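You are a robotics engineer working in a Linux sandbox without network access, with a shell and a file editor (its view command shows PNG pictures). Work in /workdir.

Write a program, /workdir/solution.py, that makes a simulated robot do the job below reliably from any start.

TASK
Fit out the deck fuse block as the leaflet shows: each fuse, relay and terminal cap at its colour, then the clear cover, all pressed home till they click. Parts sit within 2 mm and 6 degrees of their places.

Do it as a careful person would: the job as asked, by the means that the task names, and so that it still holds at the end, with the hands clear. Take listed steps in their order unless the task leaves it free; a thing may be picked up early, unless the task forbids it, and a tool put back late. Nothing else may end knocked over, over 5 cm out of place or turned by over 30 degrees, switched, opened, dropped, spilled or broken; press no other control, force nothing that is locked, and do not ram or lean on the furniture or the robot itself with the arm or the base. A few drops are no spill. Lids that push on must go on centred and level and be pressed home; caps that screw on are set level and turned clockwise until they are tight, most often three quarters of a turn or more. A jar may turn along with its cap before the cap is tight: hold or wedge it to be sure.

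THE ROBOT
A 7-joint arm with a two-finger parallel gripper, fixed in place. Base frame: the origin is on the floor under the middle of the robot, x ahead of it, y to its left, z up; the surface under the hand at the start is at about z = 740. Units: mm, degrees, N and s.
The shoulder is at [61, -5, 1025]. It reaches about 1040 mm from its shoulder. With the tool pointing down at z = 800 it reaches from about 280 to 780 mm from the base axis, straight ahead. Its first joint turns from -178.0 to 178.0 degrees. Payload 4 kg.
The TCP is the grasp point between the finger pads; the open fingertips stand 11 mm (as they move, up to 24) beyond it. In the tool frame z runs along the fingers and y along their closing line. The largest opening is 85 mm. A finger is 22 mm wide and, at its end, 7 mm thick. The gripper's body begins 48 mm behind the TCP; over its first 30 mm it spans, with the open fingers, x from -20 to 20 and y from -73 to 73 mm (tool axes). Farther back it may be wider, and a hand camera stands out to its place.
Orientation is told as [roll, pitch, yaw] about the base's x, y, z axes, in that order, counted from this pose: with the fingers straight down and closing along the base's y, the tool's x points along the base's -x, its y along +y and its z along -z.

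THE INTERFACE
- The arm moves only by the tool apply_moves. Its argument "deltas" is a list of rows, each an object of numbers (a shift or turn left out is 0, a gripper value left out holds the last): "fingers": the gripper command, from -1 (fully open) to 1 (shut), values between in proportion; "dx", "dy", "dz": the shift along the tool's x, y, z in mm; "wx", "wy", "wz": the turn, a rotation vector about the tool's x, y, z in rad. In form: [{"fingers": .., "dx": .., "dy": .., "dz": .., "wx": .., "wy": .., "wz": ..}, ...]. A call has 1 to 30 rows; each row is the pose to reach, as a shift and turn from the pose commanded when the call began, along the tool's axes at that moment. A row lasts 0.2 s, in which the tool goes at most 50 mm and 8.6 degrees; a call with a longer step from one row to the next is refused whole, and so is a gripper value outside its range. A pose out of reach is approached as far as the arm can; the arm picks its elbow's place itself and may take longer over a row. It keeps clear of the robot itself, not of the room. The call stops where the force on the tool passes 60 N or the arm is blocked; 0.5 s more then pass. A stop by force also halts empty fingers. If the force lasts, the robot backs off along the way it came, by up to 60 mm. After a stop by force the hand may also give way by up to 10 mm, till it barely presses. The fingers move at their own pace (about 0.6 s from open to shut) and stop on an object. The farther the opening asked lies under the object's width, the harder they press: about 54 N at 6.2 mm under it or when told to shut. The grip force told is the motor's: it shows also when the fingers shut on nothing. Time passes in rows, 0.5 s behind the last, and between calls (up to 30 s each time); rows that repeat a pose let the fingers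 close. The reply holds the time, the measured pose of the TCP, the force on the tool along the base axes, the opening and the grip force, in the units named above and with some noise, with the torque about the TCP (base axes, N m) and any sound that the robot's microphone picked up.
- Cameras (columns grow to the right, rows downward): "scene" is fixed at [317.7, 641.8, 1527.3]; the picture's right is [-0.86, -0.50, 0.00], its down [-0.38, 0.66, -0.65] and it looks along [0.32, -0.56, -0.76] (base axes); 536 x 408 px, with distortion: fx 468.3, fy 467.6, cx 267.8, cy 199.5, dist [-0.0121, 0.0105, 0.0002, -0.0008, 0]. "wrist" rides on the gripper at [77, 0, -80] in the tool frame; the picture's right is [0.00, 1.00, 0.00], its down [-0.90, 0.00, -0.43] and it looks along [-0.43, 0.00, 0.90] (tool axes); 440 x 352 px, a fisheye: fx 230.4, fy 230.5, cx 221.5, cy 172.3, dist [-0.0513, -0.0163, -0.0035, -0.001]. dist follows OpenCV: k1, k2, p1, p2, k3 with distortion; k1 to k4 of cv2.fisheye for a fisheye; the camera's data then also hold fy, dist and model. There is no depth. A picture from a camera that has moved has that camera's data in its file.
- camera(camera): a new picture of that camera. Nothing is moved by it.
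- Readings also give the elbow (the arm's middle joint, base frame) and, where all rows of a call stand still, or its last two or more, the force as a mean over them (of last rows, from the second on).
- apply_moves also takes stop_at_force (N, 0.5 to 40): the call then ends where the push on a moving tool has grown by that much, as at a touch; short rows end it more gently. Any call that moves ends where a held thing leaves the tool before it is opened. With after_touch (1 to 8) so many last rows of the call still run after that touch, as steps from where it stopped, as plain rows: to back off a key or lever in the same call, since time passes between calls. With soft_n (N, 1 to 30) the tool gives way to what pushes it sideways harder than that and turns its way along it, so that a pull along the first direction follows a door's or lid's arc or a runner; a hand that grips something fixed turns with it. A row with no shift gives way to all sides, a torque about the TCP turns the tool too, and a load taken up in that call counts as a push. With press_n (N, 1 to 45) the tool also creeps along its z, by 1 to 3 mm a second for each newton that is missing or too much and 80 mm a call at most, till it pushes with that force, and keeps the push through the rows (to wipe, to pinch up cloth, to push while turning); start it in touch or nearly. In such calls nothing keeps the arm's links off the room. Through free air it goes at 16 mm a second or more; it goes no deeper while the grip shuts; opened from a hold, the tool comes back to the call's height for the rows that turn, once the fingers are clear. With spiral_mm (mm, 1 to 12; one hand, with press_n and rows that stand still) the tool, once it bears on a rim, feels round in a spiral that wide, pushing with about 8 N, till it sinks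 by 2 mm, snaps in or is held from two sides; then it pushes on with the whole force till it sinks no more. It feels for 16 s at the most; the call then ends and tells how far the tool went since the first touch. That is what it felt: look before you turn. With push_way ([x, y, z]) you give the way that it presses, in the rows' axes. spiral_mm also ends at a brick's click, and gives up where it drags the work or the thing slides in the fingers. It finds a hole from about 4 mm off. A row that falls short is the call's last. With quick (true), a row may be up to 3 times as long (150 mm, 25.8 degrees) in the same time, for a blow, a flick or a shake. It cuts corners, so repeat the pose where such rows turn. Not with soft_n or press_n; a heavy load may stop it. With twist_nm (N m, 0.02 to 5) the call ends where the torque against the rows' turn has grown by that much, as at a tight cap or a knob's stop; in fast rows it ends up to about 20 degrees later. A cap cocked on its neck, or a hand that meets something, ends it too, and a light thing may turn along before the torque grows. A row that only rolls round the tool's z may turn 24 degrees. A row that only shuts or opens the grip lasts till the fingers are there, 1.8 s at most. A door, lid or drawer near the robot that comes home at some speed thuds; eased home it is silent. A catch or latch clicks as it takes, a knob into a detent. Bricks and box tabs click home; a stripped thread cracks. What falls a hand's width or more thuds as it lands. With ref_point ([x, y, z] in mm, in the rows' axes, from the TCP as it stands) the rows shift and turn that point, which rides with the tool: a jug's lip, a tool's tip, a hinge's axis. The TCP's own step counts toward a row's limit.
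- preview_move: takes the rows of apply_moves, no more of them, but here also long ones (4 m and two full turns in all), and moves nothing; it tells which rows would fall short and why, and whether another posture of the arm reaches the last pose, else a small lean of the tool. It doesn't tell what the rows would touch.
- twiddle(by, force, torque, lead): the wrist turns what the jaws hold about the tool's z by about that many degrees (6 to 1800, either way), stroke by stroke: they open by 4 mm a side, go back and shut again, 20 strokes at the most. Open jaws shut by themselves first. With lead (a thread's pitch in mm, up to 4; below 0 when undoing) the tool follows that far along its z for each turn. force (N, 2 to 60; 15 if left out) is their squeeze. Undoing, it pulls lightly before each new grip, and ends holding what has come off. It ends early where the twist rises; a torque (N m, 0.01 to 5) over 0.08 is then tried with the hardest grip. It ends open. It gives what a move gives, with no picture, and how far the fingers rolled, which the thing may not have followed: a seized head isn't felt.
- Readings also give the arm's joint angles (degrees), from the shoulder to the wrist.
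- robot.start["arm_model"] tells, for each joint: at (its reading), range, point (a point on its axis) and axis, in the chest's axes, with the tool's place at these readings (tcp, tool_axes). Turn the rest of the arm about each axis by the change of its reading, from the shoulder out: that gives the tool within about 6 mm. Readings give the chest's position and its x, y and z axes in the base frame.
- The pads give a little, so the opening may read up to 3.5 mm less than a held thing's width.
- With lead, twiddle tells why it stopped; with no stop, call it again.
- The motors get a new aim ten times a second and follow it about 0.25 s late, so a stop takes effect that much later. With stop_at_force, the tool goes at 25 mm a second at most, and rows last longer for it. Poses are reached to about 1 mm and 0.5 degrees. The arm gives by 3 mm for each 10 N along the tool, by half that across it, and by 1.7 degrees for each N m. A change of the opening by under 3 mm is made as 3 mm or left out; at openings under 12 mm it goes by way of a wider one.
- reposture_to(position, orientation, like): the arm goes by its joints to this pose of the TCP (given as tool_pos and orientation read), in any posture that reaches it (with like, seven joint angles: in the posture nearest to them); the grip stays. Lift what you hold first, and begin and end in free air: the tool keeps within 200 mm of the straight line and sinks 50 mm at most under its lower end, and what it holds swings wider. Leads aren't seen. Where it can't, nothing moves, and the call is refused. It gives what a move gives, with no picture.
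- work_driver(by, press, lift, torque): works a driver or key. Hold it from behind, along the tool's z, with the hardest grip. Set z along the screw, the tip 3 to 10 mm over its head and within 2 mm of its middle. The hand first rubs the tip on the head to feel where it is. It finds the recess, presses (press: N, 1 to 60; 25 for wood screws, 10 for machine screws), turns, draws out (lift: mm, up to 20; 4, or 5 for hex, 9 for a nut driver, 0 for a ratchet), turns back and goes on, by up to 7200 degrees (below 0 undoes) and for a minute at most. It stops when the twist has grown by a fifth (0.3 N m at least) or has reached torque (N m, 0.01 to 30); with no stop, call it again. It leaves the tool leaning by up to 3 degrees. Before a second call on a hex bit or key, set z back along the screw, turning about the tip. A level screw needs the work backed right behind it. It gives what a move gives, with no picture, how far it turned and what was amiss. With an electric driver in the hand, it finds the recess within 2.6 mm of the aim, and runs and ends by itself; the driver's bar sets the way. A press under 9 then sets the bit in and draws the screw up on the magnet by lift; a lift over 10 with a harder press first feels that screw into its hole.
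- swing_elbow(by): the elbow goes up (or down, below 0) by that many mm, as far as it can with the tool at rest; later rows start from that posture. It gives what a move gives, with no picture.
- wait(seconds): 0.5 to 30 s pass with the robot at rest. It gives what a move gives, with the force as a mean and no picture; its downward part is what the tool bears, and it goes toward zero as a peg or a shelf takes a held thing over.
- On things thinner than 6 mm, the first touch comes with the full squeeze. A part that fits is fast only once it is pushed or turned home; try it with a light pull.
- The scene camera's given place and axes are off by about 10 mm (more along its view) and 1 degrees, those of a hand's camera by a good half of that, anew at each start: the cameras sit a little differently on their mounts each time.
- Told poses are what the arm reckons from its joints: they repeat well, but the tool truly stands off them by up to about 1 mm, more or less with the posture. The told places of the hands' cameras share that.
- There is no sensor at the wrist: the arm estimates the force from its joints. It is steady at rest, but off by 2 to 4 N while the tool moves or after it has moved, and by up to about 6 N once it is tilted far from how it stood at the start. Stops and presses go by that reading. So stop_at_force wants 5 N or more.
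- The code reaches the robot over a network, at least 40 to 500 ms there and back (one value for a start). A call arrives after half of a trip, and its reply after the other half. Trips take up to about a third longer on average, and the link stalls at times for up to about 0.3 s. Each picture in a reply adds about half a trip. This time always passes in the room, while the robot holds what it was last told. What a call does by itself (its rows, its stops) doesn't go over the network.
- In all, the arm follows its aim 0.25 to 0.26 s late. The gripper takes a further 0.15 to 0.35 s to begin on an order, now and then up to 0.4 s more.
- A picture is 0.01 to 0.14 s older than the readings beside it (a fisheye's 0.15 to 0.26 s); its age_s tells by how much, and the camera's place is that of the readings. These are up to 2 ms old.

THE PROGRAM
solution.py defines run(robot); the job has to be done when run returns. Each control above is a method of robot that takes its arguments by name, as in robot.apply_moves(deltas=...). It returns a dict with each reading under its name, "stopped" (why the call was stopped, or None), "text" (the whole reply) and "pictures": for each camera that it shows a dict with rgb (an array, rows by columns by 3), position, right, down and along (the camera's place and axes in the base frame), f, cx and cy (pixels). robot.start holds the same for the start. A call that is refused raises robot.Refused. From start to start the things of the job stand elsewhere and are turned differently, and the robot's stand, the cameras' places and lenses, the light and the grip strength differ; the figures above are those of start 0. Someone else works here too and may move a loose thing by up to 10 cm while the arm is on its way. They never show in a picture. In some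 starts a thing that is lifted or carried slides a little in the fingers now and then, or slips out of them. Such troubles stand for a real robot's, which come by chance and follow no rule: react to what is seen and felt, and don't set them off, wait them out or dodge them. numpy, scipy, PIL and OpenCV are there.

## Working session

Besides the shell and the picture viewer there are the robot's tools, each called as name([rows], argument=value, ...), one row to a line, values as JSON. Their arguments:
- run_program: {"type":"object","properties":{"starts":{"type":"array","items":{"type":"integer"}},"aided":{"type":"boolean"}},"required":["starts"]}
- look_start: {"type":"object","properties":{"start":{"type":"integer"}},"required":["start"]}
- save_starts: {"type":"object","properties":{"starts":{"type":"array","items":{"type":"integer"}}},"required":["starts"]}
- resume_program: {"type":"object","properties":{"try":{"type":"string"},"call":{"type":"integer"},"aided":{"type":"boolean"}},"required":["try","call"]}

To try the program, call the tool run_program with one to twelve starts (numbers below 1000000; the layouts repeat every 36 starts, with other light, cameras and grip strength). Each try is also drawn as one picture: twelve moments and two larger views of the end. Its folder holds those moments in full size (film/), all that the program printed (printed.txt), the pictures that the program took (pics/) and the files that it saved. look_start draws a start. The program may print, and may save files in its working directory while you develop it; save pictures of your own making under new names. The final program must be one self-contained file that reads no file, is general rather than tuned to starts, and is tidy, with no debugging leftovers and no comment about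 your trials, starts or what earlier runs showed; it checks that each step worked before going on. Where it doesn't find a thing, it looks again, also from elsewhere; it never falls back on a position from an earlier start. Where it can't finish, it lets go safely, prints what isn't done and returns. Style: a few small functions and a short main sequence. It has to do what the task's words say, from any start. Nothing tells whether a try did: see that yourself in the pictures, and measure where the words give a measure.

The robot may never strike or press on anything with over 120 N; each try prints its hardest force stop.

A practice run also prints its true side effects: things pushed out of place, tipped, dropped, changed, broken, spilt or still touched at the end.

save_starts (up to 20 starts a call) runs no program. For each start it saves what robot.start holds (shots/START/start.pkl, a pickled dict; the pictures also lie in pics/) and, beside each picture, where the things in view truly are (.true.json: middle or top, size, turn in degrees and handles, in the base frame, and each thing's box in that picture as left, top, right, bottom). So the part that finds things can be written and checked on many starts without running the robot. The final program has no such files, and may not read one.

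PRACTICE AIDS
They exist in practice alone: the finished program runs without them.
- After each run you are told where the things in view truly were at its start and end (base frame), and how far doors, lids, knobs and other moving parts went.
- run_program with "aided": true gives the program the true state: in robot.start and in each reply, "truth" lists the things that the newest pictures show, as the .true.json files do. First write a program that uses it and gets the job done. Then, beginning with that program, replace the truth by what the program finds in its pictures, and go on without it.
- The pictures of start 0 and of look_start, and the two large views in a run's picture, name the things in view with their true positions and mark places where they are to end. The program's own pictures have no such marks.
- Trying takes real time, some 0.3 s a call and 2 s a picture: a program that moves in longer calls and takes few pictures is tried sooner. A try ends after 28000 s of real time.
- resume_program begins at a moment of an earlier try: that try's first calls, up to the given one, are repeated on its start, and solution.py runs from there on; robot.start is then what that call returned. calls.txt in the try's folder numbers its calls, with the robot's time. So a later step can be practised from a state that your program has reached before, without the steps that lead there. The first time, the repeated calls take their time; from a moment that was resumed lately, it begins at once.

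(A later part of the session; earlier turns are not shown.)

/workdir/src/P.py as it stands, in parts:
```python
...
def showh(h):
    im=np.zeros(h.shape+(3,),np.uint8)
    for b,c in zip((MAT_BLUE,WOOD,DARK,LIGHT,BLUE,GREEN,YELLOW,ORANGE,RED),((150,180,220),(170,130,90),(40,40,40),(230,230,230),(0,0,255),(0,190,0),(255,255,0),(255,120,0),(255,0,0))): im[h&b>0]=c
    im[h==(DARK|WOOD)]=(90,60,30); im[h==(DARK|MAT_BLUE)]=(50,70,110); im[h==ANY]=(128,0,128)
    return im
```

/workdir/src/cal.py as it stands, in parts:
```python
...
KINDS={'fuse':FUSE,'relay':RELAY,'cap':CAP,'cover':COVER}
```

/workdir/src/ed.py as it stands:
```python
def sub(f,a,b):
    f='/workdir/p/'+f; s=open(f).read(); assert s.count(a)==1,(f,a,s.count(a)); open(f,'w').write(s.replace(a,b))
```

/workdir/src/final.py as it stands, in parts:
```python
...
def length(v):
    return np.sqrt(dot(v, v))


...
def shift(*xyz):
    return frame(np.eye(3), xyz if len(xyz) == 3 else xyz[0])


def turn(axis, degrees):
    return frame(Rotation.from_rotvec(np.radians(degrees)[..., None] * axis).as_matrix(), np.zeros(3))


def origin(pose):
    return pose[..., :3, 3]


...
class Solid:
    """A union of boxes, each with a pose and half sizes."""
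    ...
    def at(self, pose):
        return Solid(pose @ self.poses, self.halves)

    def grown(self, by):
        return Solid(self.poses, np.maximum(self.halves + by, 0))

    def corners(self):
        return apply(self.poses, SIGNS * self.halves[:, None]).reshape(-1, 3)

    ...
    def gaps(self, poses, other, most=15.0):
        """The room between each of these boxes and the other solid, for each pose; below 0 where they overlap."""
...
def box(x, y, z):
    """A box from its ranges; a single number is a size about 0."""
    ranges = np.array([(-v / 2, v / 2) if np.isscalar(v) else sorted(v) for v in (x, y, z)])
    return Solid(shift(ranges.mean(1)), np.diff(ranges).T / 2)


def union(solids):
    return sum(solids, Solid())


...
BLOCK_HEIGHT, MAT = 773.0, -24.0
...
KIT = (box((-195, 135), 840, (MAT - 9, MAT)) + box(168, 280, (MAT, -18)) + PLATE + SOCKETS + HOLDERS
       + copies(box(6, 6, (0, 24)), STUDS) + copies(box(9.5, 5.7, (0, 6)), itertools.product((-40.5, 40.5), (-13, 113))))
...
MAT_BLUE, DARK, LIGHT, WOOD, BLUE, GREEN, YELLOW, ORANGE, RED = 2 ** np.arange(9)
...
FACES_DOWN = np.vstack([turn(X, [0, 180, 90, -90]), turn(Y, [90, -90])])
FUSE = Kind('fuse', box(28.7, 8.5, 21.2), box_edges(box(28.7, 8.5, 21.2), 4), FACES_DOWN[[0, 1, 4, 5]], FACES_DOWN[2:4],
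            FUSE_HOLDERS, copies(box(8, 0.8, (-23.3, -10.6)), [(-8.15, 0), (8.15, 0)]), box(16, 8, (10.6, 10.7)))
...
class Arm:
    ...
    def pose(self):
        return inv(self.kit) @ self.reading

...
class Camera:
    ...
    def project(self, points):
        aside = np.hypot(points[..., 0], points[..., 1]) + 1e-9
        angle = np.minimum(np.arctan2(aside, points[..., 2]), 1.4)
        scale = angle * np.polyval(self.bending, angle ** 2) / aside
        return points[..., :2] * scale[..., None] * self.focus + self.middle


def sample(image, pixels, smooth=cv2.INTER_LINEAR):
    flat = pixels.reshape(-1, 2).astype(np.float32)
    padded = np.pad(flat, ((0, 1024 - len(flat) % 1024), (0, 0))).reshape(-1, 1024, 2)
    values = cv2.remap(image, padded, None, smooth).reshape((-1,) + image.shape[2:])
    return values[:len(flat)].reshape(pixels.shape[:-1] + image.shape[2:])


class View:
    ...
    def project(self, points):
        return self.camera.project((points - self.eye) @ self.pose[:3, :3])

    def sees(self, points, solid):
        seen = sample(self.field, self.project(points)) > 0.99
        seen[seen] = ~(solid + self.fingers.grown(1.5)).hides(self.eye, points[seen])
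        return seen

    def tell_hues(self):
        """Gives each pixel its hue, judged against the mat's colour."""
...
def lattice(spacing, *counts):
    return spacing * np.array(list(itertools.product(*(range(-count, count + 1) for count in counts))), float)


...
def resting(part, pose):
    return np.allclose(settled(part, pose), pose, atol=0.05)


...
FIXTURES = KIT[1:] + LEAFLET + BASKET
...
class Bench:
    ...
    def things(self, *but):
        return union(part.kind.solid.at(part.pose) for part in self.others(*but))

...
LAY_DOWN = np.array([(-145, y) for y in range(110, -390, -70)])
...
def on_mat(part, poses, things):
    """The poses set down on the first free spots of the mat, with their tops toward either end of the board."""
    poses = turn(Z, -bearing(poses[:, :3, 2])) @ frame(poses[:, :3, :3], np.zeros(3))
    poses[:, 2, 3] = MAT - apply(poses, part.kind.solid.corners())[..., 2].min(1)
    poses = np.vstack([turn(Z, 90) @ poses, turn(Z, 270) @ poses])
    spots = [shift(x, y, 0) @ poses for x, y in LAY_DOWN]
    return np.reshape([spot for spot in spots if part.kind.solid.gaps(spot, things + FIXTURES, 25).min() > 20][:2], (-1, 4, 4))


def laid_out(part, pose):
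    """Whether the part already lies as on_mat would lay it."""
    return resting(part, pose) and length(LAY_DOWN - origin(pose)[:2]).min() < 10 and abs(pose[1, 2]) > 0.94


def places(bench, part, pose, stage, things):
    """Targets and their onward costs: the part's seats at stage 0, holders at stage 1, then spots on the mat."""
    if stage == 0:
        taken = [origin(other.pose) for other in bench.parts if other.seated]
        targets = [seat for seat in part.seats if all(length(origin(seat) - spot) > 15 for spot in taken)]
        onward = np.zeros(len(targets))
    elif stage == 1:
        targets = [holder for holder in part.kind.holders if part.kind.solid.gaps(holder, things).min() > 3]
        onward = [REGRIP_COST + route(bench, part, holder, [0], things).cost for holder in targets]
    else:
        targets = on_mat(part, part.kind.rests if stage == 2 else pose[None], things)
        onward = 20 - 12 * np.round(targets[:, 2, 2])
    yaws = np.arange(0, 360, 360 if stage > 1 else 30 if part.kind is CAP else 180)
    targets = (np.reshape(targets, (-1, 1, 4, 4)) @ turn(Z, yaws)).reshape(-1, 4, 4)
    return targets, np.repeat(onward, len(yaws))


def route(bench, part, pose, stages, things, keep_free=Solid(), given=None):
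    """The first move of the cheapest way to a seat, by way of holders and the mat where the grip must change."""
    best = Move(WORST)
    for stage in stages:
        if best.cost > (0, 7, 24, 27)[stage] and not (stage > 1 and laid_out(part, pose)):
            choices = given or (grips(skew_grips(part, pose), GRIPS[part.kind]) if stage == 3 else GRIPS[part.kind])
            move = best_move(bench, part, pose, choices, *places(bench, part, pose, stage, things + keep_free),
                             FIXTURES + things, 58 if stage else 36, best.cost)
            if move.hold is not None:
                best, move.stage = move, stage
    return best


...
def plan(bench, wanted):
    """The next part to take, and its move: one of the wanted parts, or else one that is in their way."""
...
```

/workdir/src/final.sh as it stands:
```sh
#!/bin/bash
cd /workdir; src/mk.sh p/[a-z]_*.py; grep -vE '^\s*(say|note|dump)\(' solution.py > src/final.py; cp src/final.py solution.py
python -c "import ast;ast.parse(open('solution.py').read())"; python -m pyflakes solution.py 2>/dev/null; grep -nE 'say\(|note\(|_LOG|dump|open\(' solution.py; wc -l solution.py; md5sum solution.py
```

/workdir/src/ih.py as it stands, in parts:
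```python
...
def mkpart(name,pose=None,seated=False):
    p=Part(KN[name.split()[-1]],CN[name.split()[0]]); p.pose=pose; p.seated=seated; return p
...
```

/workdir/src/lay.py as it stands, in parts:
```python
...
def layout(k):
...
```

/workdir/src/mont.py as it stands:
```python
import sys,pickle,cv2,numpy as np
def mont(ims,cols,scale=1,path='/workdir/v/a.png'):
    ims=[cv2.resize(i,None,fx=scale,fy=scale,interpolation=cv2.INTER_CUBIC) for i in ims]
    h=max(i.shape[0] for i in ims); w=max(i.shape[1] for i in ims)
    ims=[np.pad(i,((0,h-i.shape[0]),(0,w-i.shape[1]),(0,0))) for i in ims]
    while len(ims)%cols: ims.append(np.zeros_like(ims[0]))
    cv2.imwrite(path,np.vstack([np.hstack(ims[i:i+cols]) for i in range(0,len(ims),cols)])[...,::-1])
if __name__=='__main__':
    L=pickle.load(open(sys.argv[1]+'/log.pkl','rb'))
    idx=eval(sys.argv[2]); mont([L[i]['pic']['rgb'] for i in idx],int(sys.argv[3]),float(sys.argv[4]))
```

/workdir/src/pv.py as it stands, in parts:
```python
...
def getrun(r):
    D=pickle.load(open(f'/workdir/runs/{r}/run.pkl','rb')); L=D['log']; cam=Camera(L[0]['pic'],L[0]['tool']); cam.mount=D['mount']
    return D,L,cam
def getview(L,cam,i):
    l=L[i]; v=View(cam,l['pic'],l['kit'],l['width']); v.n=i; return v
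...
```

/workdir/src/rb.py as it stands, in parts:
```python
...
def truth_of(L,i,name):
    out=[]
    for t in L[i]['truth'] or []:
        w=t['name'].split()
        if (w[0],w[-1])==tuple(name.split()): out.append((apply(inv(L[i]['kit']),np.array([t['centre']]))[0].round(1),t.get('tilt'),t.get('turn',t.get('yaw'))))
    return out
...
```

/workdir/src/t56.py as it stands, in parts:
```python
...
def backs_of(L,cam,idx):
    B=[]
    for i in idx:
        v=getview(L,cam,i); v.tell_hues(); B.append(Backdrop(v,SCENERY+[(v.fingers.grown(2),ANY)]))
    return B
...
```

```bash
cd /workdir; cat src/rb.py src/t56.py src/t24.py src/t53.py src/ed.py src/P.py src/st.py; ls runs; bash src/final.sh; wc -l solution.py
```

```text
from pv import *
from ih import mkpart,mid,KN
def bench_at(r,i,D=None):
    D=D or getrun(r)[0]; L=D['log']
    rb=FakeRobot(); rb.start=pickle.load(open(f'/workdir/shots/{int(r.split("start")[1])%36}/start.pkl','rb')); b=Bench(rb)
    b.arm.shoulder=D['shoulder']; b.arm.kit=b.kit=L[i]['kit']
    b.parts=[mkpart(*q) for q in L[i]['parts']]
    for p in b.parts: p.seats=seats(p)
    return b
def truth_of(L,i,name):
    out=[]
    for t in L[i]['truth'] or []:
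        w=t['name'].split()
        if (w[0],w[-1])==tuple(name.split()): out.append((apply(inv(L[i]['kit']),np.array([t['centre']]))[0].round(1),t.get('tilt'),t.get('turn',t.get('yaw'))))
    return out
def crops(L,cam,idx,c,things=(),R=35,S=4):
    ims=[]
    for i in idx:
        v=getview(L,cam,i); x,y=(v.project(np.array([c]))[0]).astype(int)
        im=cv2.resize(L[i]['pic']['rgb'],None,fx=S,fy=S,interpolation=cv2.INTER_CUBIC)
        for k,pose in things: im=draw(v,moved(np.vstack([k.edges]+([box_edges(k.pins,3)] if len(k.pins.poses) else [])),pose),k.body.grown(-.5).at(pose),scale=S,im=im)
        im=np.pad(im,((R*S,R*S),(R*S,R*S),(0,0)))[y*S:(y+2*R)*S,x*S:(x+2*R)*S].copy()
        if im.shape[:2]==(2*R*S,2*R*S): cv2.putText(im,str(i),(4,16),0,0.6,(255,0,255),2); ims.append(im)
    return ims
from rb import *
def backs_of(L,cam,idx):
    B=[]
    for i in idx:
        v=getview(L,cam,i); v.tell_hues(); B.append(Backdrop(v,SCENERY+[(v.fingers.grown(2),ANY)]))
    return B
if __name__=='__main__':
  ims=[]
  for r,name,idx,j in (('028_start101','black relay',[168,169,170,171],172),('028_start105','grey relay',[100,101,102,103],104),('028_start95','grey relay',[89,90,91,92],93)):
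    D,L,cam=getrun(r); getview(L,cam,2).tell_hues(); B=backs_of(L,cam,idx); b=bench_at(r,j,D)
    for p in b.parts:
        if p.name==name and p.pose is not None:
            BB=with_parts(B,[o for o in b.parts if o is not p])
            for q in (p.pose,p.pose@turn(Z,90)):
                print(r,origin(q).round(),q[:3,0].round(1),round(merit(BB,p,q)),[round(float(print_contrast(x,q))) for x in BB])
            ims+=crops(L,cam,idx,origin(p.pose),[(RELAY,p.pose)],R=40,S=4)
  mont(ims,4)
from lay import *
for k in map(int,sys.argv[1:]):
    b=layout(k)
    if b is None: continue
    out=[]; t=time.time()
    for n in range(60):
        if all(p.seated for p in b.parts): break
        first=[p for p in b.parts if not p.seated][0]; C=[p for p in b.parts if not p.seated and p.name==first.name]
        try: p,m=plan(b,C)
        except Trouble:
            p=C[0]; out.append(f'!!{p.name}@{origin(p.pose).round()}'); p.pose=places(b,p,p.pose,0,Solid())[0][0]; p.seated=True; continue
        if m.stage>1 or m.cost>6+12*m.stage or p not in C: out.append(('*' if p not in C else '')+f'{p.name[:3]}{p.kind.name[0]}{m.stage}:{m.cost:.0f}(w{m.width:.0f},{lean(-(p.pose@m.hold)[:3,2]):.0f})')
        p.pose=m.target; p.seated=m.stage==0
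    print(k,n,round(time.time()-t),' '.join(out),flush=True)
from rb import *
ims=[]
for r,name,idx in (('028_start105','grey relay',[87,88,104,106,107,119,121,122]),('028_start101','black relay',[104,108,172,175]),('028_start164','black cap',[135,136,140]),('028_start164','red cap',[157,158,170])):
    D,L,cam=getrun(r)
    for i in idx:
        b=bench_at(r,i,D)
        for p in b.parts:
            if p.name==name and p.pose is not None:
                print(r[-3:],i,origin(p.pose).round(),'z',p.pose[:3,2],'x',p.pose[:3,0],'resting',resting(p,p.pose),laid_out(p,p.pose),[round(route(b,p,p.pose,[s],b.things(p)).cost) for s in range(4)])
        print('     truth',truth_of(L,i,name))
def sub(f,a,b):
    f='/workdir/p/'+f; s=open(f).read(); assert s.count(a)==1,(f,a,s.count(a)); open(f,'w').write(s.replace(a,b))
import glob,os,sys,pickle,time,json
sys.path.insert(0,'/workdir/src')
from mont import mont
for _f in sorted(glob.glob('/workdir/p/[a-y]_*.py')): exec(compile(open(_f).read(),_f,'exec'))
np.set_printoptions(precision=2,suppress=True,linewidth=170)
def load(r): return pickle.load(open(f'/workdir/runs/{r}/log.pkl','rb'))
def draw(v,edges,solid,scale=2,im=None,col=(255,0,255)):
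    if im is None: im=cv2.resize(np.clip(v.rgb,0,255).astype(np.uint8),None,fx=scale,fy=scale,interpolation=cv2.INTER_CUBIC)
    e=edges if solid is None else v.showing(edges,solid)
    for p in v.project(e[:,0]): cv2.circle(im,tuple(((p+0.5)*scale-0.5).round().astype(int)),1,col,-1)
    return im
PAL=np.array([(150,180,220),(60,60,60),(170,130,90),(0,0,255),(0,190,0),(255,255,0),(255,120,0),(255,0,0)],np.uint8)
def showh(h):
    im=np.zeros(h.shape+(3,),np.uint8)
    for b,c in zip((MAT_BLUE,WOOD,DARK,LIGHT,BLUE,GREEN,YELLOW,ORANGE,RED),((150,180,220),(170,130,90),(40,40,40),(230,230,230),(0,0,255),(0,190,0),(255,255,0),(255,120,0),(255,0,0))): im[h&b>0]=c
    im[h==(DARK|WOOD)]=(90,60,30); im[h==(DARK|MAT_BLUE)]=(50,70,110); im[h==ANY]=(128,0,128)
    return im
import re,sys,glob,collections,numpy as np
D=collections.defaultdict(list); C=collections.defaultdict(list); S=[]; TR=collections.Counter()
def vec(s): return [float(x) for x in s.split()]
for f in sorted(sum((glob.glob(f'/workdir/runs/{a}/dev.txt') for a in sys.argv[1:]),[])):
    kind=None; last=None
    for n,l in enumerate(open(f)):
        if l.startswith('=='):
            kind=l.split()[2]; st=int(re.search(r' st (\d)',l)[1]) if ' st ' in l else 9; first=True
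        m=re.match(r'  (\w+) +\[(.*?)\] \[(.*?)\] lag \[(.*?)\] F \[(.*?)\] w (\S+) ?(.*)',l)
        if m:
            tag=m[1]; p=vec(m[2]); F=vec(m[5])
            if tag=='down' and st<2: D[kind,st].append((p[2],F[2]))
            if tag in('down','press') and st==0 and m[7].strip().isdigit():
                c=int(m[7]); 
                if last is not None and c>last: C[kind].append(F[2])
                last=c
        if l.startswith('slid'):
            v=np.linalg.norm(vec(l[6:].strip(' []\n')))
            if v>1.2: S.append((f.split('/')[-2][4:],n+1,kind,st,round(float(v),1)))
        if l.startswith('TROUBLE'): print(f.split('/')[-2],n+1,kind,st,l[8:90].strip())
for k in sorted(D): print(k,len(D[k]),'heights',np.percentile([h for h,_ in D[k]],[0,10,50,90,100]).round(1),'top',sorted([h for h,_ in D[k]])[-8:])
for k in C: print('click',k,len(C[k]),np.percentile(C[k],[0,10,50,90,100]))
print(S)
002_start1
004_start0
005_start0
006_start0
006_start3
007_start2
008_start0
009_start1
009_start10
009_start2
009_start9
010_start0
010_start1
011_start14
011_start6
012_start0
012_start11
012_start12
012_start16
012_start20
012_start23
012_start29
012_start31
012_start33
012_start34
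012_start35
012_start9
013_start0
015_start1
015_start10
015_start13
015_start15
015_start17
015_start18
015_start2
015_start3
015_start4
015_start5
015_start7
015_start8
016_start1
016_start3
016_start5
016_start9
017_start1
018_start1
018_start12
018_start3
018_start31
018_start5
018_start9
019_start9
020_start9
021_start9
022_start9
023_start41
023_start45
023_start50
023_start55
023_start57
023_start71
024_start45
024_start50
025_start58
025_start60
025_start61
025_start62
025_start63
025_start64
025_start66
025_start68
026_start72
026_start74
026_start76
026_start78
026_start79
026_start80
026_start82
026_start83
026_start85
026_start87
026_start88
026_start89
027_start108
027_start110
027_start114
027_start116
027_start118
027_start119
027_start126
027_start128
028_start101
028_start105
028_start106
028_start144
028_start164
028_start95
lag9
1432 solution.py
e36db080e3dcf9407ab6e43b5f73e065  solution.py
1432 solution.py
```

```bash
cd /workdir; rm -rf src/p_028; cp -r p src/p_028; cd src; cat lay.py pv.py | head -70; cat > /tmp/e.py <<'E'
from ed import sub
sub('g_plan.py','''    """The poses set down on the first free spots of the mat, with their tops toward either end of the board."""''','''    """The poses set down on the first free spots of the mat, square to the board."""''')
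sub('g_plan.py','''    poses = np.vstack([turn(Z, 90) @ poses, turn(Z, 270) @ poses])
''','''    poses = np.vstack(turn(Z, [0, 90, 180, 270])[:, None] @ poses)
''')
sub('g_plan.py','''def laid_out(part, pose):
    """Whether the part already lies as on_mat would lay it."""
    return resting(part, pose) and length(LAY_DOWN - origin(pose)[:2]).min() < 10 and abs(pose[1, 2]) > 0.94
''','''def awkwardness(pose):
    """About how many more moves a part needs than one that lies with its x along the kit's, ready to be stood up."""
    askew = 0.5 * (np.abs(pose[..., 0, 0]) < 0.94) + 0.5 * (np.abs(pose[..., 0, 2]) > 0.34)
    return askew + 1.5 * (np.abs(pose[..., 2, 0]) > 0.7) - np.round(pose[..., 2, 2])
''')
sub('g_plan.py','''        onward = 20 - 12 * np.round(targets[:, 2, 2])
''','''        if part is not bench.held and length(LAY_DOWN - origin(pose)[:2]).min() < 10:
            targets = targets[awkwardness(targets) < awkwardness(pose)]
        onward = 20 + 8 * awkwardness(targets)
''')
sub('g_plan.py','''        if best.cost > (0, 7, 24, 27)[stage] and not (stage > 1 and laid_out(part, pose)):''','''        if best.cost > (0, 7, 24, 27)[stage]:''')
E
PYTHONPATH=. python /tmp/e.py
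```

```text
from cal import *
CN={v:k for k,v in COLOURS.items()}
class FakeRobot: pass
LAB=dict(zip(FUSE_SOCKETS,(BLUE,YELLOW,ORANGE,GREEN,RED,GREEN,RED,YELLOW,BLUE,ORANGE)))
def seats(p):
    if p.kind is FUSE: return shift(np.array([(x,y,24.1) for (x,y),c in LAB.items() if c==p.colour]))
    if p.kind is RELAY: return shift(np.array([(x,y,25.8) for x,y in RELAY_SOCKETS if (x==0)==(p.colour==LIGHT)]))
    if p.kind is CAP: return shift(np.array([(32 if p.colour==RED else -32,-106,18.5)]))
    return shift(np.array([(0,50,52.3)]))
def layout(k):
    rb=FakeRobot(); rb.start=pickle.load(open(f'/workdir/shots/{k}/start.pkl','rb')); b=Bench(rb)
    f=sorted(glob.glob(f'/workdir/runs/015_start{k}/run.pkl'))
    if f: D=pickle.load(open(f[-1],'rb')); P=[x[:2] for x in D['parts']]
    else:
        f=glob.glob(f'/workdir/runs/01[12]_start{k}/poses.pkl')
        if not f: return None
        P=pickle.load(open(f[0],'rb'))
    b.arm.kit=shift(*ORG[k],773)
    for n,q in P:
        p=Part(KINDS[n.split()[1]],CN.get(n.split()[0],DARK)); p.pose=q; p.seats=seats(p); b.parts.append(p)
    if k==11:
        b.parts[2].pose=shift(88,200,-10)@turn(X,90); b.parts[14].pose=shift(10,-260,28.3)
    order={FUSE:0,RELAY:1,CAP:2,COVER:3}
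    b.parts.sort(key=lambda p:(order[p.kind],list(COLOURS).index(p.colour)*(-1 if p.kind is CAP else 1)))
    return b
from lay import *
def getrun(r):
    D=pickle.load(open(f'/workdir/runs/{r}/run.pkl','rb')); L=D['log']; cam=Camera(L[0]['pic'],L[0]['tool']); cam.mount=D['mount']
    return D,L,cam
def getview(L,cam,i):
    l=L[i]; v=View(cam,l['pic'],l['kit'],l['width']); v.n=i; return v
if __name__=='__main__':
    ims=[]; sc=float(os.environ.get('SC',1)); crop=os.environ.get('CROP')
    for a in sys.argv[1:]:
        r,idx=a.split(':'); D,L,cam=getrun(r)
        for i in eval(f'[{idx}]'):
            im=L[i]['pic']['rgb'].copy()
            if crop: im=im[110:300,130:310].copy()
            im=cv2.resize(im,None,fx=sc,fy=sc,interpolation=cv2.INTER_CUBIC)
            cv2.putText(im,str(i),(4,16),0,0.6,(255,0,255),2); ims.append(im)
    mont(ims,int(os.environ.get('COLS',3)))
```

```bash
cd /workdir/src; cat > t57.py <<'E'
from lay import *
# a dropped part at a random place and rest: does the planner get it to its seat?
rng=np.random.default_rng(int(sys.argv[1])); kinds=[KINDS[k] for k in sys.argv[2].split(',')]
for k in map(int,sys.argv[3:]):
  for kind in kinds:
    rests=list(kind.rests)
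    if kind is FUSE: rests+=[shift(0,0,MAT-kind.solid.at(r).corners()[:,2].min())@r for r in FACES_DOWN[[1,4]]]
    out=[]; t=time.time()
    for ri,rest in enumerate(rests):
      for rep in range(2):
        b=layout(k)
        if b is None: break
        idx=[i for i,p in enumerate(b.parts) if p.kind is kind]; j=idx[rng.integers(len(idx))]
        for q in b.parts[:j]:
            q.pose=places(b,q,q.pose,0,Solid())[0][0]; q.seated=True
        p=b.parts[j]
        while 1:
            pose=shift(rng.uniform(-180,120),rng.uniform(-300,380),0)@turn(Z,rng.uniform(0,360))@rest
            if kind.solid.gaps(pose,FIXTURES+b.things(p)).min()>0.5: break
        p.pose=pose; s=''
        for n in range(8):
            try: q,m=plan(b,[p])
            except Trouble: s+=f'!!{origin(p.pose).round()[:2]}z{p.pose[:3,2].round(1)}x{p.pose[:3,0].round(1)}'; break
            s+=('*' if q is not p else '')+str(m.stage)
            q.pose=m.target; q.seated=m.stage==0
            if p.seated: break
        out.append(f'{ri}:{s}')
    print(k,kind.name,round(time.time()-t),' '.join(out),flush=True)
E
export OMP_NUM_THREADS=1; (timeout 550 python t57.py 0 relay,cap,fuse 1 3 5 9 12 > o1.txt 2>&1 &  timeout 550 python t57.py 1 relay,cap,fuse 20 23 29 31 33 > o2.txt 2>&1; wait); cat o1.txt o2.txt
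```

```text
1 relay 7 0:210 0:2210 1:210 1:210 2:10 2:10 3:10 3:210 4:22210 4:210
1 cap 3 0:0 0:0 1:2220 1:2220 2:220 2:220
1 fuse 7 0:210 0:10 1:210 1:10 2:3210 2:3210 3:10 3:310
3 relay 10 0:210 0:2210 1:10 1:310 2:310 2:10 3:322210 3:222210 4:222210 4:222210
3 cap 3 0:0 0:0 1:2220 1:2220 2:220 2:220
3 fuse 14 0:10 0:210 1:10 1:10 2:3210 2:3210 3:310 3:310
5 relay 8 0:210 0:2210 1:210 1:10 2:210 2:10 3:310 3:210 4:322210 4:210
5 cap 3 0:0 0:0 1:2220 1:2220 2:20 2:220
5 fuse 9 0:10 0:210 1:10 1:310 2:3210 2:210 3:10 3:10
9 relay 6 0:2210 0:210 1:10 1:10 2:10 2:210 3:10 3:210 4:310 4:10
9 cap 3 0:0 0:0 1:2220 1:2220 2:20 2:220
9 fuse 12 0:210 0:210 1:10 1:10 2:3210 2:3210 3:310 3:10
12 relay 6 0:2210 0:210 1:310 1:10 2:210 2:10 3:10 3:210 4:210 4:210
12 cap 3 0:0 0:0 1:2220 1:2220 2:220 2:20
12 fuse 11 0:310 0:210 1:10 1:210 2:210 2:3210 3:10 3:10
20 relay 10 0:2210 0:2210 1:10 1:210 2:10 2:10 3:22210 3:222210 4:222210 4:222210
20 cap 3 0:*20 0:0 1:2220 1:2220 2:220 2:220
20 fuse 16 0:210 0:10 1:210 1:210 2:3210 2:210 3:*210 3:310
23 relay 5 0:210 0:2210 1:210 1:210 2:210 2:10 3:10 3:10 4:210 4:210
23 cap 3 0:0 0:0 1:2220 1:2220 2:320 2:20
23 fuse 12 0:10 0:10 1:310 1:210 2:210 2:210 3:310 3:310
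29 relay 13 0:2210 0:210 1:310 1:210 2:10 2:310 3:222210 3:222210 4:2210 4:222210
29 cap 2 0:0 0:0 1:3220 1:220 2:220 2:20
29 fuse 39 0:310 0:310 1:210 1:210 2:3210 2:3210 3:3!![-145.  110.]z[-0. -1.  0.]x[-0. -0. -1.] 3:3!![-145.  110.]z[0. 1. 0.]x[ 0.  0. -1.]
31 relay 7 0:210 0:210 1:210 1:310 2:10 2:210 3:10 3:210 4:210 4:210
31 cap 3 0:0 0:0 1:2220 1:2220 2:220 2:220
31 fuse 9 0:10 0:10 1:210 1:310 2:210 2:3210 3:10 3:10
33 relay 9 0:2210 0:210 1:10 1:210 2:10 2:210 3:222210 3:222210 4:222210 4:222210
33 cap 3 0:0 0:0 1:2220 1:2220 2:220 2:20
33 fuse 12 0:210 0:210 1:210 1:10 2:210 2:3210 3:10 3:10
```

```bash
cd /workdir/src; export OMP_NUM_THREADS=1; L="0 1 2 3 4 5 6 7 8 9 10 11 12 13 14 15 16 17 18 20 23 29 31 33 34 35"; (timeout 560 python t24.py $L > o1.txt 2>&1 & (sed 's#/workdir/p/#/workdir/src/p_028/#' P.py > /tmp/P_old.py; mkdir -p /tmp/old; cp *.py *.npy /tmp/old/; cp /tmp/P_old.py /tmp/old/P.py; sed -i "s#sys.path.insert(0,'/workdir/src')##" /tmp/old/P.py; cd /tmp/old; timeout 560 python t24.py $L > /workdir/src/o2.txt 2>&1); wait); cut -d' ' -f1,2,4- o1.txt > /tmp/a; cut -d' ' -f1,2,4- o2.txt > /tmp/b; wc -l /tmp/a /tmp/b; diff /tmp/a /tmp/b | cut -c1-260
```

```text
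  26 /tmp/a
  26 /tmp/b
  52 total
7c7
< 6 30 bluf2:24(w29,0) yelf1:18(w29,45) yelf2:25(w29,17) oraf3:29(w43,0) gref2:22(w29,18) gref3:26(w34,0) redf3:34(w34,10) !!red fuse@[-145.   40.  -11.] blar2:23(w28,0)
---
> 6 59 bluf2:24(w29,0) yelf1:18(w29,45) yelf2:25(w29,17) oraf3:29(w43,0) gref2:22(w29,18) gref3:26(w34,0) redf3:30(w34,10) redf3:25(w34,0) redf3:25(w34,0) redf3:25(w34,0) redf3:25(w34,0) redf3:25(w34,0) redf3:25(w34,0) redf3:25(w34,0) redf3:25(w34,0) redf3:25(
12c12
< 11 27 yelf3:34(w29,49) *oraf1:7(w9,1) redf2:24(w29,13) blar3:27(w36,20)
---
> 11 27 yelf3:34(w29,49) yelf2:22(w29,15) redf2:24(w29,13) blar3:27(w36,20)
23c23
< 31 28 bluf3:28(w34,0) yelf2:22(w29,0) redf2:22(w29,0) blar2:22(w28,7) blar2:32(w28,22) blar2:26(w28,53)
---
> 31 28 bluf3:28(w34,0) yelf2:22(w29,0) redf2:22(w29,0) blar2:22(w28,7) blar2:36(w28,22) blar2:26(w28,53)
```

```bash
cd /workdir; cd src; grep -n "awkwardness" ../p/*.py | cut -c1-140; cat ih.py | head -30; cat t16.py; cat mont.py
```

```text
../p/g_plan.py:120:def awkwardness(pose):
../p/g_plan.py:138:            targets = targets[awkwardness(targets) < awkwardness(pose)]
../p/g_plan.py:139:        onward = 20 + 8 * awkwardness(targets)
from pv import *
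KN={'fuse':FUSE,'relay':RELAY,'cap':CAP,'cover':COVER}
CN={v:k for k,v in COLOURS.items()}; CN['clear']=DARK
def mkpart(name,pose=None,seated=False):
    p=Part(KN[name.split()[-1]],CN[name.split()[0]]); p.pose=pose; p.seated=seated; return p
def mid(kind): c=kind.solid.corners(); return (c.max(0)+c.min(0))/2
def samples(runs):
    for r in runs:
        D,L,cam=getrun(r); rows=[]
        getview(L,cam,2).tell_hues()
        for i,l in enumerate(L):
            if l['extra'] and l['truth']:
                name,hold,stage=l['extra'][:3]; part=mkpart(name)
                p=apply(l['tool']@inv(hold),mid(part.kind)[None])[0]
                t=min(l['truth'],key=lambda t:length(np.array(t['centre'])-p)+50*(not t['name'].startswith(name.split()[0])))
                rows.append((i,part,hold,stage,np.array(t['centre']),t['tilt'],p))
        m=np.median([o[4]-o[6] for o in rows],0)
        if r=='023_start45': m[2]=0
        for i,part,hold,stage,c,tilt,p in rows:
            l=L[i]; v=View(cam,l['pic'],l['kit'],l['width']+5); v.tell_hues(); v.n=i
            back=Backdrop(v,SCENERY+[(v.fingers.grown(2),ANY)])
            pose=v.tool@inv(hold)
            prev=L[i-1]['parts']
            others=[mkpart(*q) for q in l['parts'] if q[1] is not None]
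            same=[o for o in others if o.name==part.name and not o.seated]
            if same:
                tl=inv(L[i-1]['kit'])@L[i-1]['tool']
                others.remove(min(same,key=lambda o:length(origin(o.pose)-origin(tl@shift(0,0,55)))))
            back,=with_parts([back],others)
            yield dict(r=r,i=i,part=part,pose=pose,stage=stage,back=back,true=apply(inv(v.kit),(c-m)[None])[0],tilt=tilt,width=l['width'])
from cal import *
G=(lattice(5,42,88,8)+(-25,0,10)).reshape(85,177,17,3)
for r in ([nm(k) for k in sys.argv[1:]] or RUNS):
    B=backs(r); T=truths(r,None)
    parts=[Part(RELAY,c) for c in (LIGHT,DARK,DARK)]+[Part(FUSE,c) for c in (BLUE,YELLOW,ORANGE,GREEN,RED) for _ in (0,1)]+[Part(CAP,RED),Part(COVER,DARK),Part(CAP,DARK)]
    t=time.time(); low=[]
    for i,p in enumerate(parts):
        S=likely_spots(B,p,G,3 if p.colour in(DARK,RED) else 1)
        P=[fit(B,p,s) for s in S]; sc=[a for a,_ in P]
        p.pose=P[np.argmax(sc)][1]; low.append(int(max(sc)))
        sup=[b.support(p.looks(p.pose)) for b in B]
        worst=max((e==-1).mean() for e in sup if len(e)>100)
        B=[Backdrop(b.view,p.looks(p.pose),b) for b in B]
        c=origin(p.pose@shift(0,0,{FUSE:-6.25,RELAY:-5.7,CAP:0,COVER:-20.5}[p.kind]))
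        tt=min([t for t in T if t['name'].endswith(p.kind.name) and (p.kind is COVER or t['name'].startswith(p.name.split()[0]))],key=lambda t:length(t['c']-c))
        dl=abs(lean(p.pose[:3,2])-tt['tilt'])
        if length(c-tt['c'])>1.6 or dl>4 or worst>0.3: print('  ',i,p.name,origin(p.pose),lean(p.pose[:3,2]).round(1),'err',c-tt['c'],tt['tilt'],np.round(sc),round(worst,2))
    print(r,round(time.time()-t,1),low)
    pickle.dump([(p.name,p.pose) for p in parts],open(f'/workdir/runs/{r}/poses.pkl','wb'))
import sys,pickle,cv2,numpy as np
def mont(ims,cols,scale=1,path='/workdir/v/a.png'):
    ims=[cv2.resize(i,None,fx=scale,fy=scale,interpolation=cv2.INTER_CUBIC) for i in ims]
    h=max(i.shape[0] for i in ims); w=max(i.shape[1] for i in ims)
    ims=[np.pad(i,((0,h-i.shape[0]),(0,w-i.shape[1]),(0,0))) for i in ims]
    while len(ims)%cols: ims.append(np.zeros_like(ims[0]))
    cv2.imwrite(path,np.vstack([np.hstack(ims[i:i+cols]) for i in range(0,len(ims),cols)])[...,::-1])
if __name__=='__main__':
    L=pickle.load(open(sys.argv[1]+'/log.pkl','rb'))
    idx=eval(sys.argv[2]); mont([L[i]['pic']['rgb'] for i in idx],int(sys.argv[3]),float(sys.argv[4]))
```

```bash
cd /workdir/src; cat > t58.py <<'E'
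from t56 import *
ims=[]
for r,name,idx in (('028_start95','black cap',[139,140,141,142]),('028_start144','black cap',None)):
    if idx is None: continue
    D,L,cam=getrun(r); getview(L,cam,2).tell_hues(); B=backs_of(L,cam,idx)
    c=truth_of(L,idx[0],name)[0][0]; print(c)
    for bk in B:
        v=bk.view; x,y=v.project(c[None])[0].astype(int); R=60
        for im in (L[v.n]['pic']['rgb'],showh(v.hues),showh(bk.hues)):
            ims.append(cv2.resize(np.pad(im,((R,R),(R,R),(0,0)))[y:y+2*R,x:x+2*R],None,fx=2.5,fy=2.5,interpolation=cv2.INTER_NEAREST))
mont(ims[0::3]+ims[1::3]+ims[2::3],4)
E
OMP_NUM_THREADS=1 python t58.py; ls ../runs/028_start144 ../runs/028_start144/pics | head -20; ls ../runs/028_start144/pics | wc -l
```

```text
[ 16.  -85.1  11.6]
../runs/028_start144:
calls.txt
dev.txt
film
film.png
pics
printed.txt
solution.py

../runs/028_start144/pics:
000_scene.json
000_scene.png
000_wrist.json
000_wrist.png
003_wrist.json
003_wrist.png
005_wrist.json
005_wrist.png
007_wrist.json
007_wrist.png
646Traceback (most recent call last):
  File "/workdir/src/t58.py", line 10, in <module>
    ims.append(cv2.resize(np.pad(im,((R,R),(R,R),(0,0)))[y:y+2*R,x:x+2*R],None,fx=2.5,fy=2.5,interpolation=cv2.INTER_NEAREST))
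               ~~~~~~~~~~^^^^^^^^^^^^^^^^^^^^^^^^^^^^^^^^^^^^^^^^^^^^^^^^^^^^^^^^^^^^^^^^^^^^^^^^^^^^^^^^^^^^^^^^^^^^^^^^^^^^
cv2.error: OpenCV(4.12.0) /io/opencv/modules/imgproc/src/resize.cpp:4208: error: (-215:Assertion failed) !ssize.empty() in function 'resize'
```

```bash
cd /workdir/src; sed -i 's/; R=60$/; R=60; x=np.clip(x,0,439); y=np.clip(y,0,351)/' t58.py; OMP_NUM_THREADS=1 python t58.py
```

```text
[ 16.  -85.1  11.6]
```

View /workdir/v/a.png

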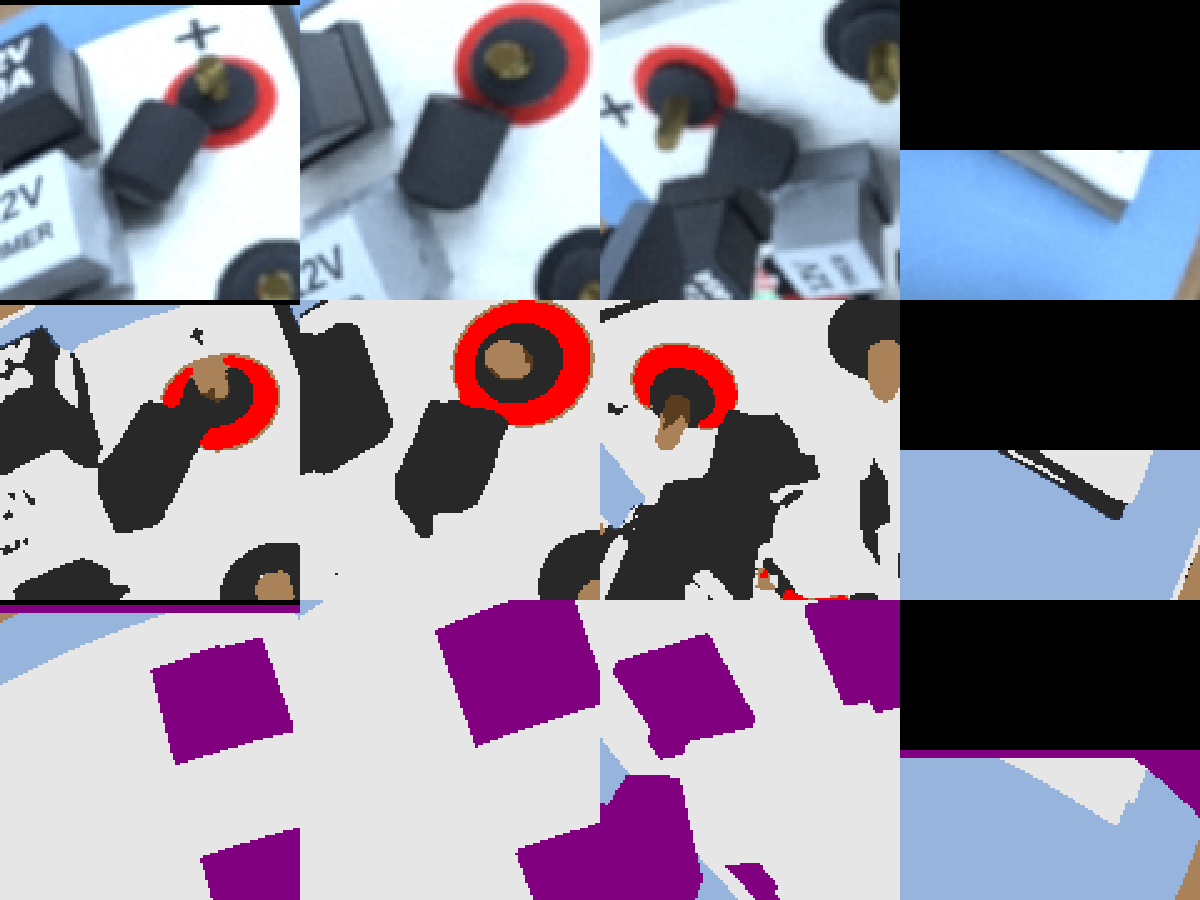

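```bash
cd /workdir/src; cat > t59.py <<'E'
from t56 import *
G=lattice(1,90,145,0).reshape(181,291,3)+0.1*Z
out=[]
for phase in (0,1):
  dark=0; n=0; notlight=0
  for r in ('027_start108','027_start114','027_start119','026_start72','026_start85','027_start126'):
    D,L,cam=getrun(r); getview(L,cam,2).tell_hues()
    ns=[sum(q[2] for q in l['parts']) for l in L]
    idx=list(range(2,16)) if phase==0 else [i for i in range(len(L)) if 12<=ns[i]<=15]
    for i in idx:
        v=getview(L,cam,i); v.tell_hues()
        things=union(mkpart(*q).kind.solid.at(q[1]) for q in L[i]['parts'] if q[1] is not None and q[2])
        held=box(40,40,(-20,45)).at(v.tool) if L[i]['width']<30 else Solid()
        s=v.sees(G,(KIT[3:]+things+held).grown(0.7)); h=sample(v.hues,v.project(G),cv2.INTER_NEAREST)
        dark=dark+s*(h&LIGHT==0); n=n+s
  f=dark/np.maximum(n,1); im=cv2.applyColorMap(np.uint8(np.sqrt(f)*255),cv2.COLORMAP_JET)[...,::-1].copy(); im[n<3]=0
  out.append(cv2.resize(im,None,fx=3,fy=3,interpolation=cv2.INTER_NEAREST))
mont(out,1)
E
OMP_NUM_THREADS=1 python t59.py
```

```text
Traceback (most recent call last):
  File "/workdir/src/t59.py", line 7, in <module>
    D,L,cam=getrun(r); getview(L,cam,2).tell_hues()
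            ~~~~~~^^^
  File "/workdir/src/pv.py", line 3, in getrun
    D=pickle.load(open(f'/workdir/runs/{r}/run.pkl','rb')); L=D['log']; cam=Camera(L[0]['pic'],L[0]['tool']); cam.mount=D['mount']
                  ~~~~^^^^^^^^^^^^^^^^^^^^^^^^^^^^^^^^^^^
FileNotFoundError: [Errno 2] No such file or directory: '/workdir/runs/026_start72/run.pkl'
```

View /workdir/v/a.png

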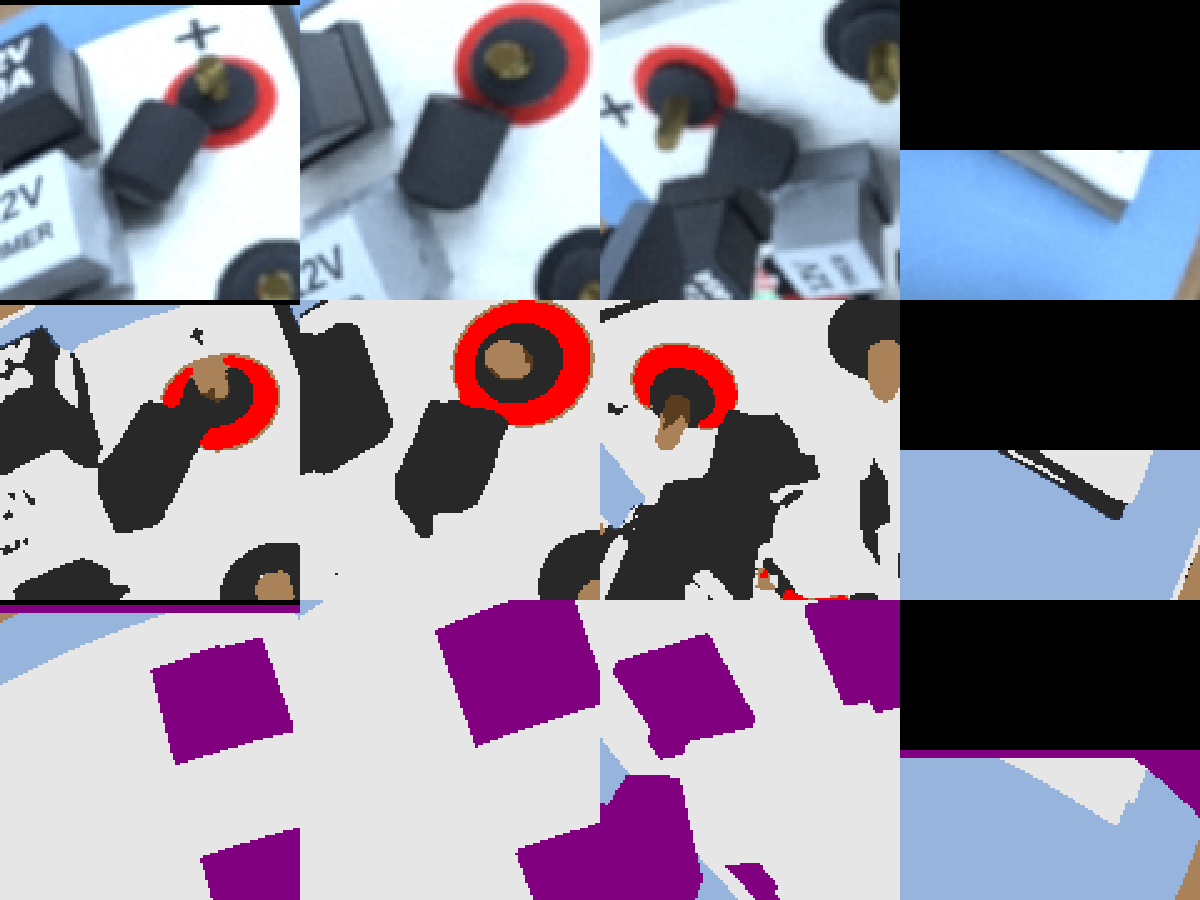

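```bash
cd /workdir/src; ls ../runs/02[3-8]*/run.pkl | cut -d/ -f3 | tr '\n' ' '; sed -i "s/'026_start72','026_start85'/'027_start110','027_start128','027_start116'/" t59.py; OMP_NUM_THREADS=1 python t59.py && echo ok
```

```text
023_start41 023_start45 023_start50 023_start55 023_start57 023_start71 024_start45 024_start50 025_start58 025_start60 025_start61 025_start62 025_start63 025_start64 025_start66 025_start68 026_start76 026_start79 026_start85 026_start87 026_start88 026_start89 027_start108 027_start110 027_start114 027_start116 027_start118 027_start119 027_start126 027_start128 028_start101 028_start105 028_start106 028_start164 028_start95 ok
```

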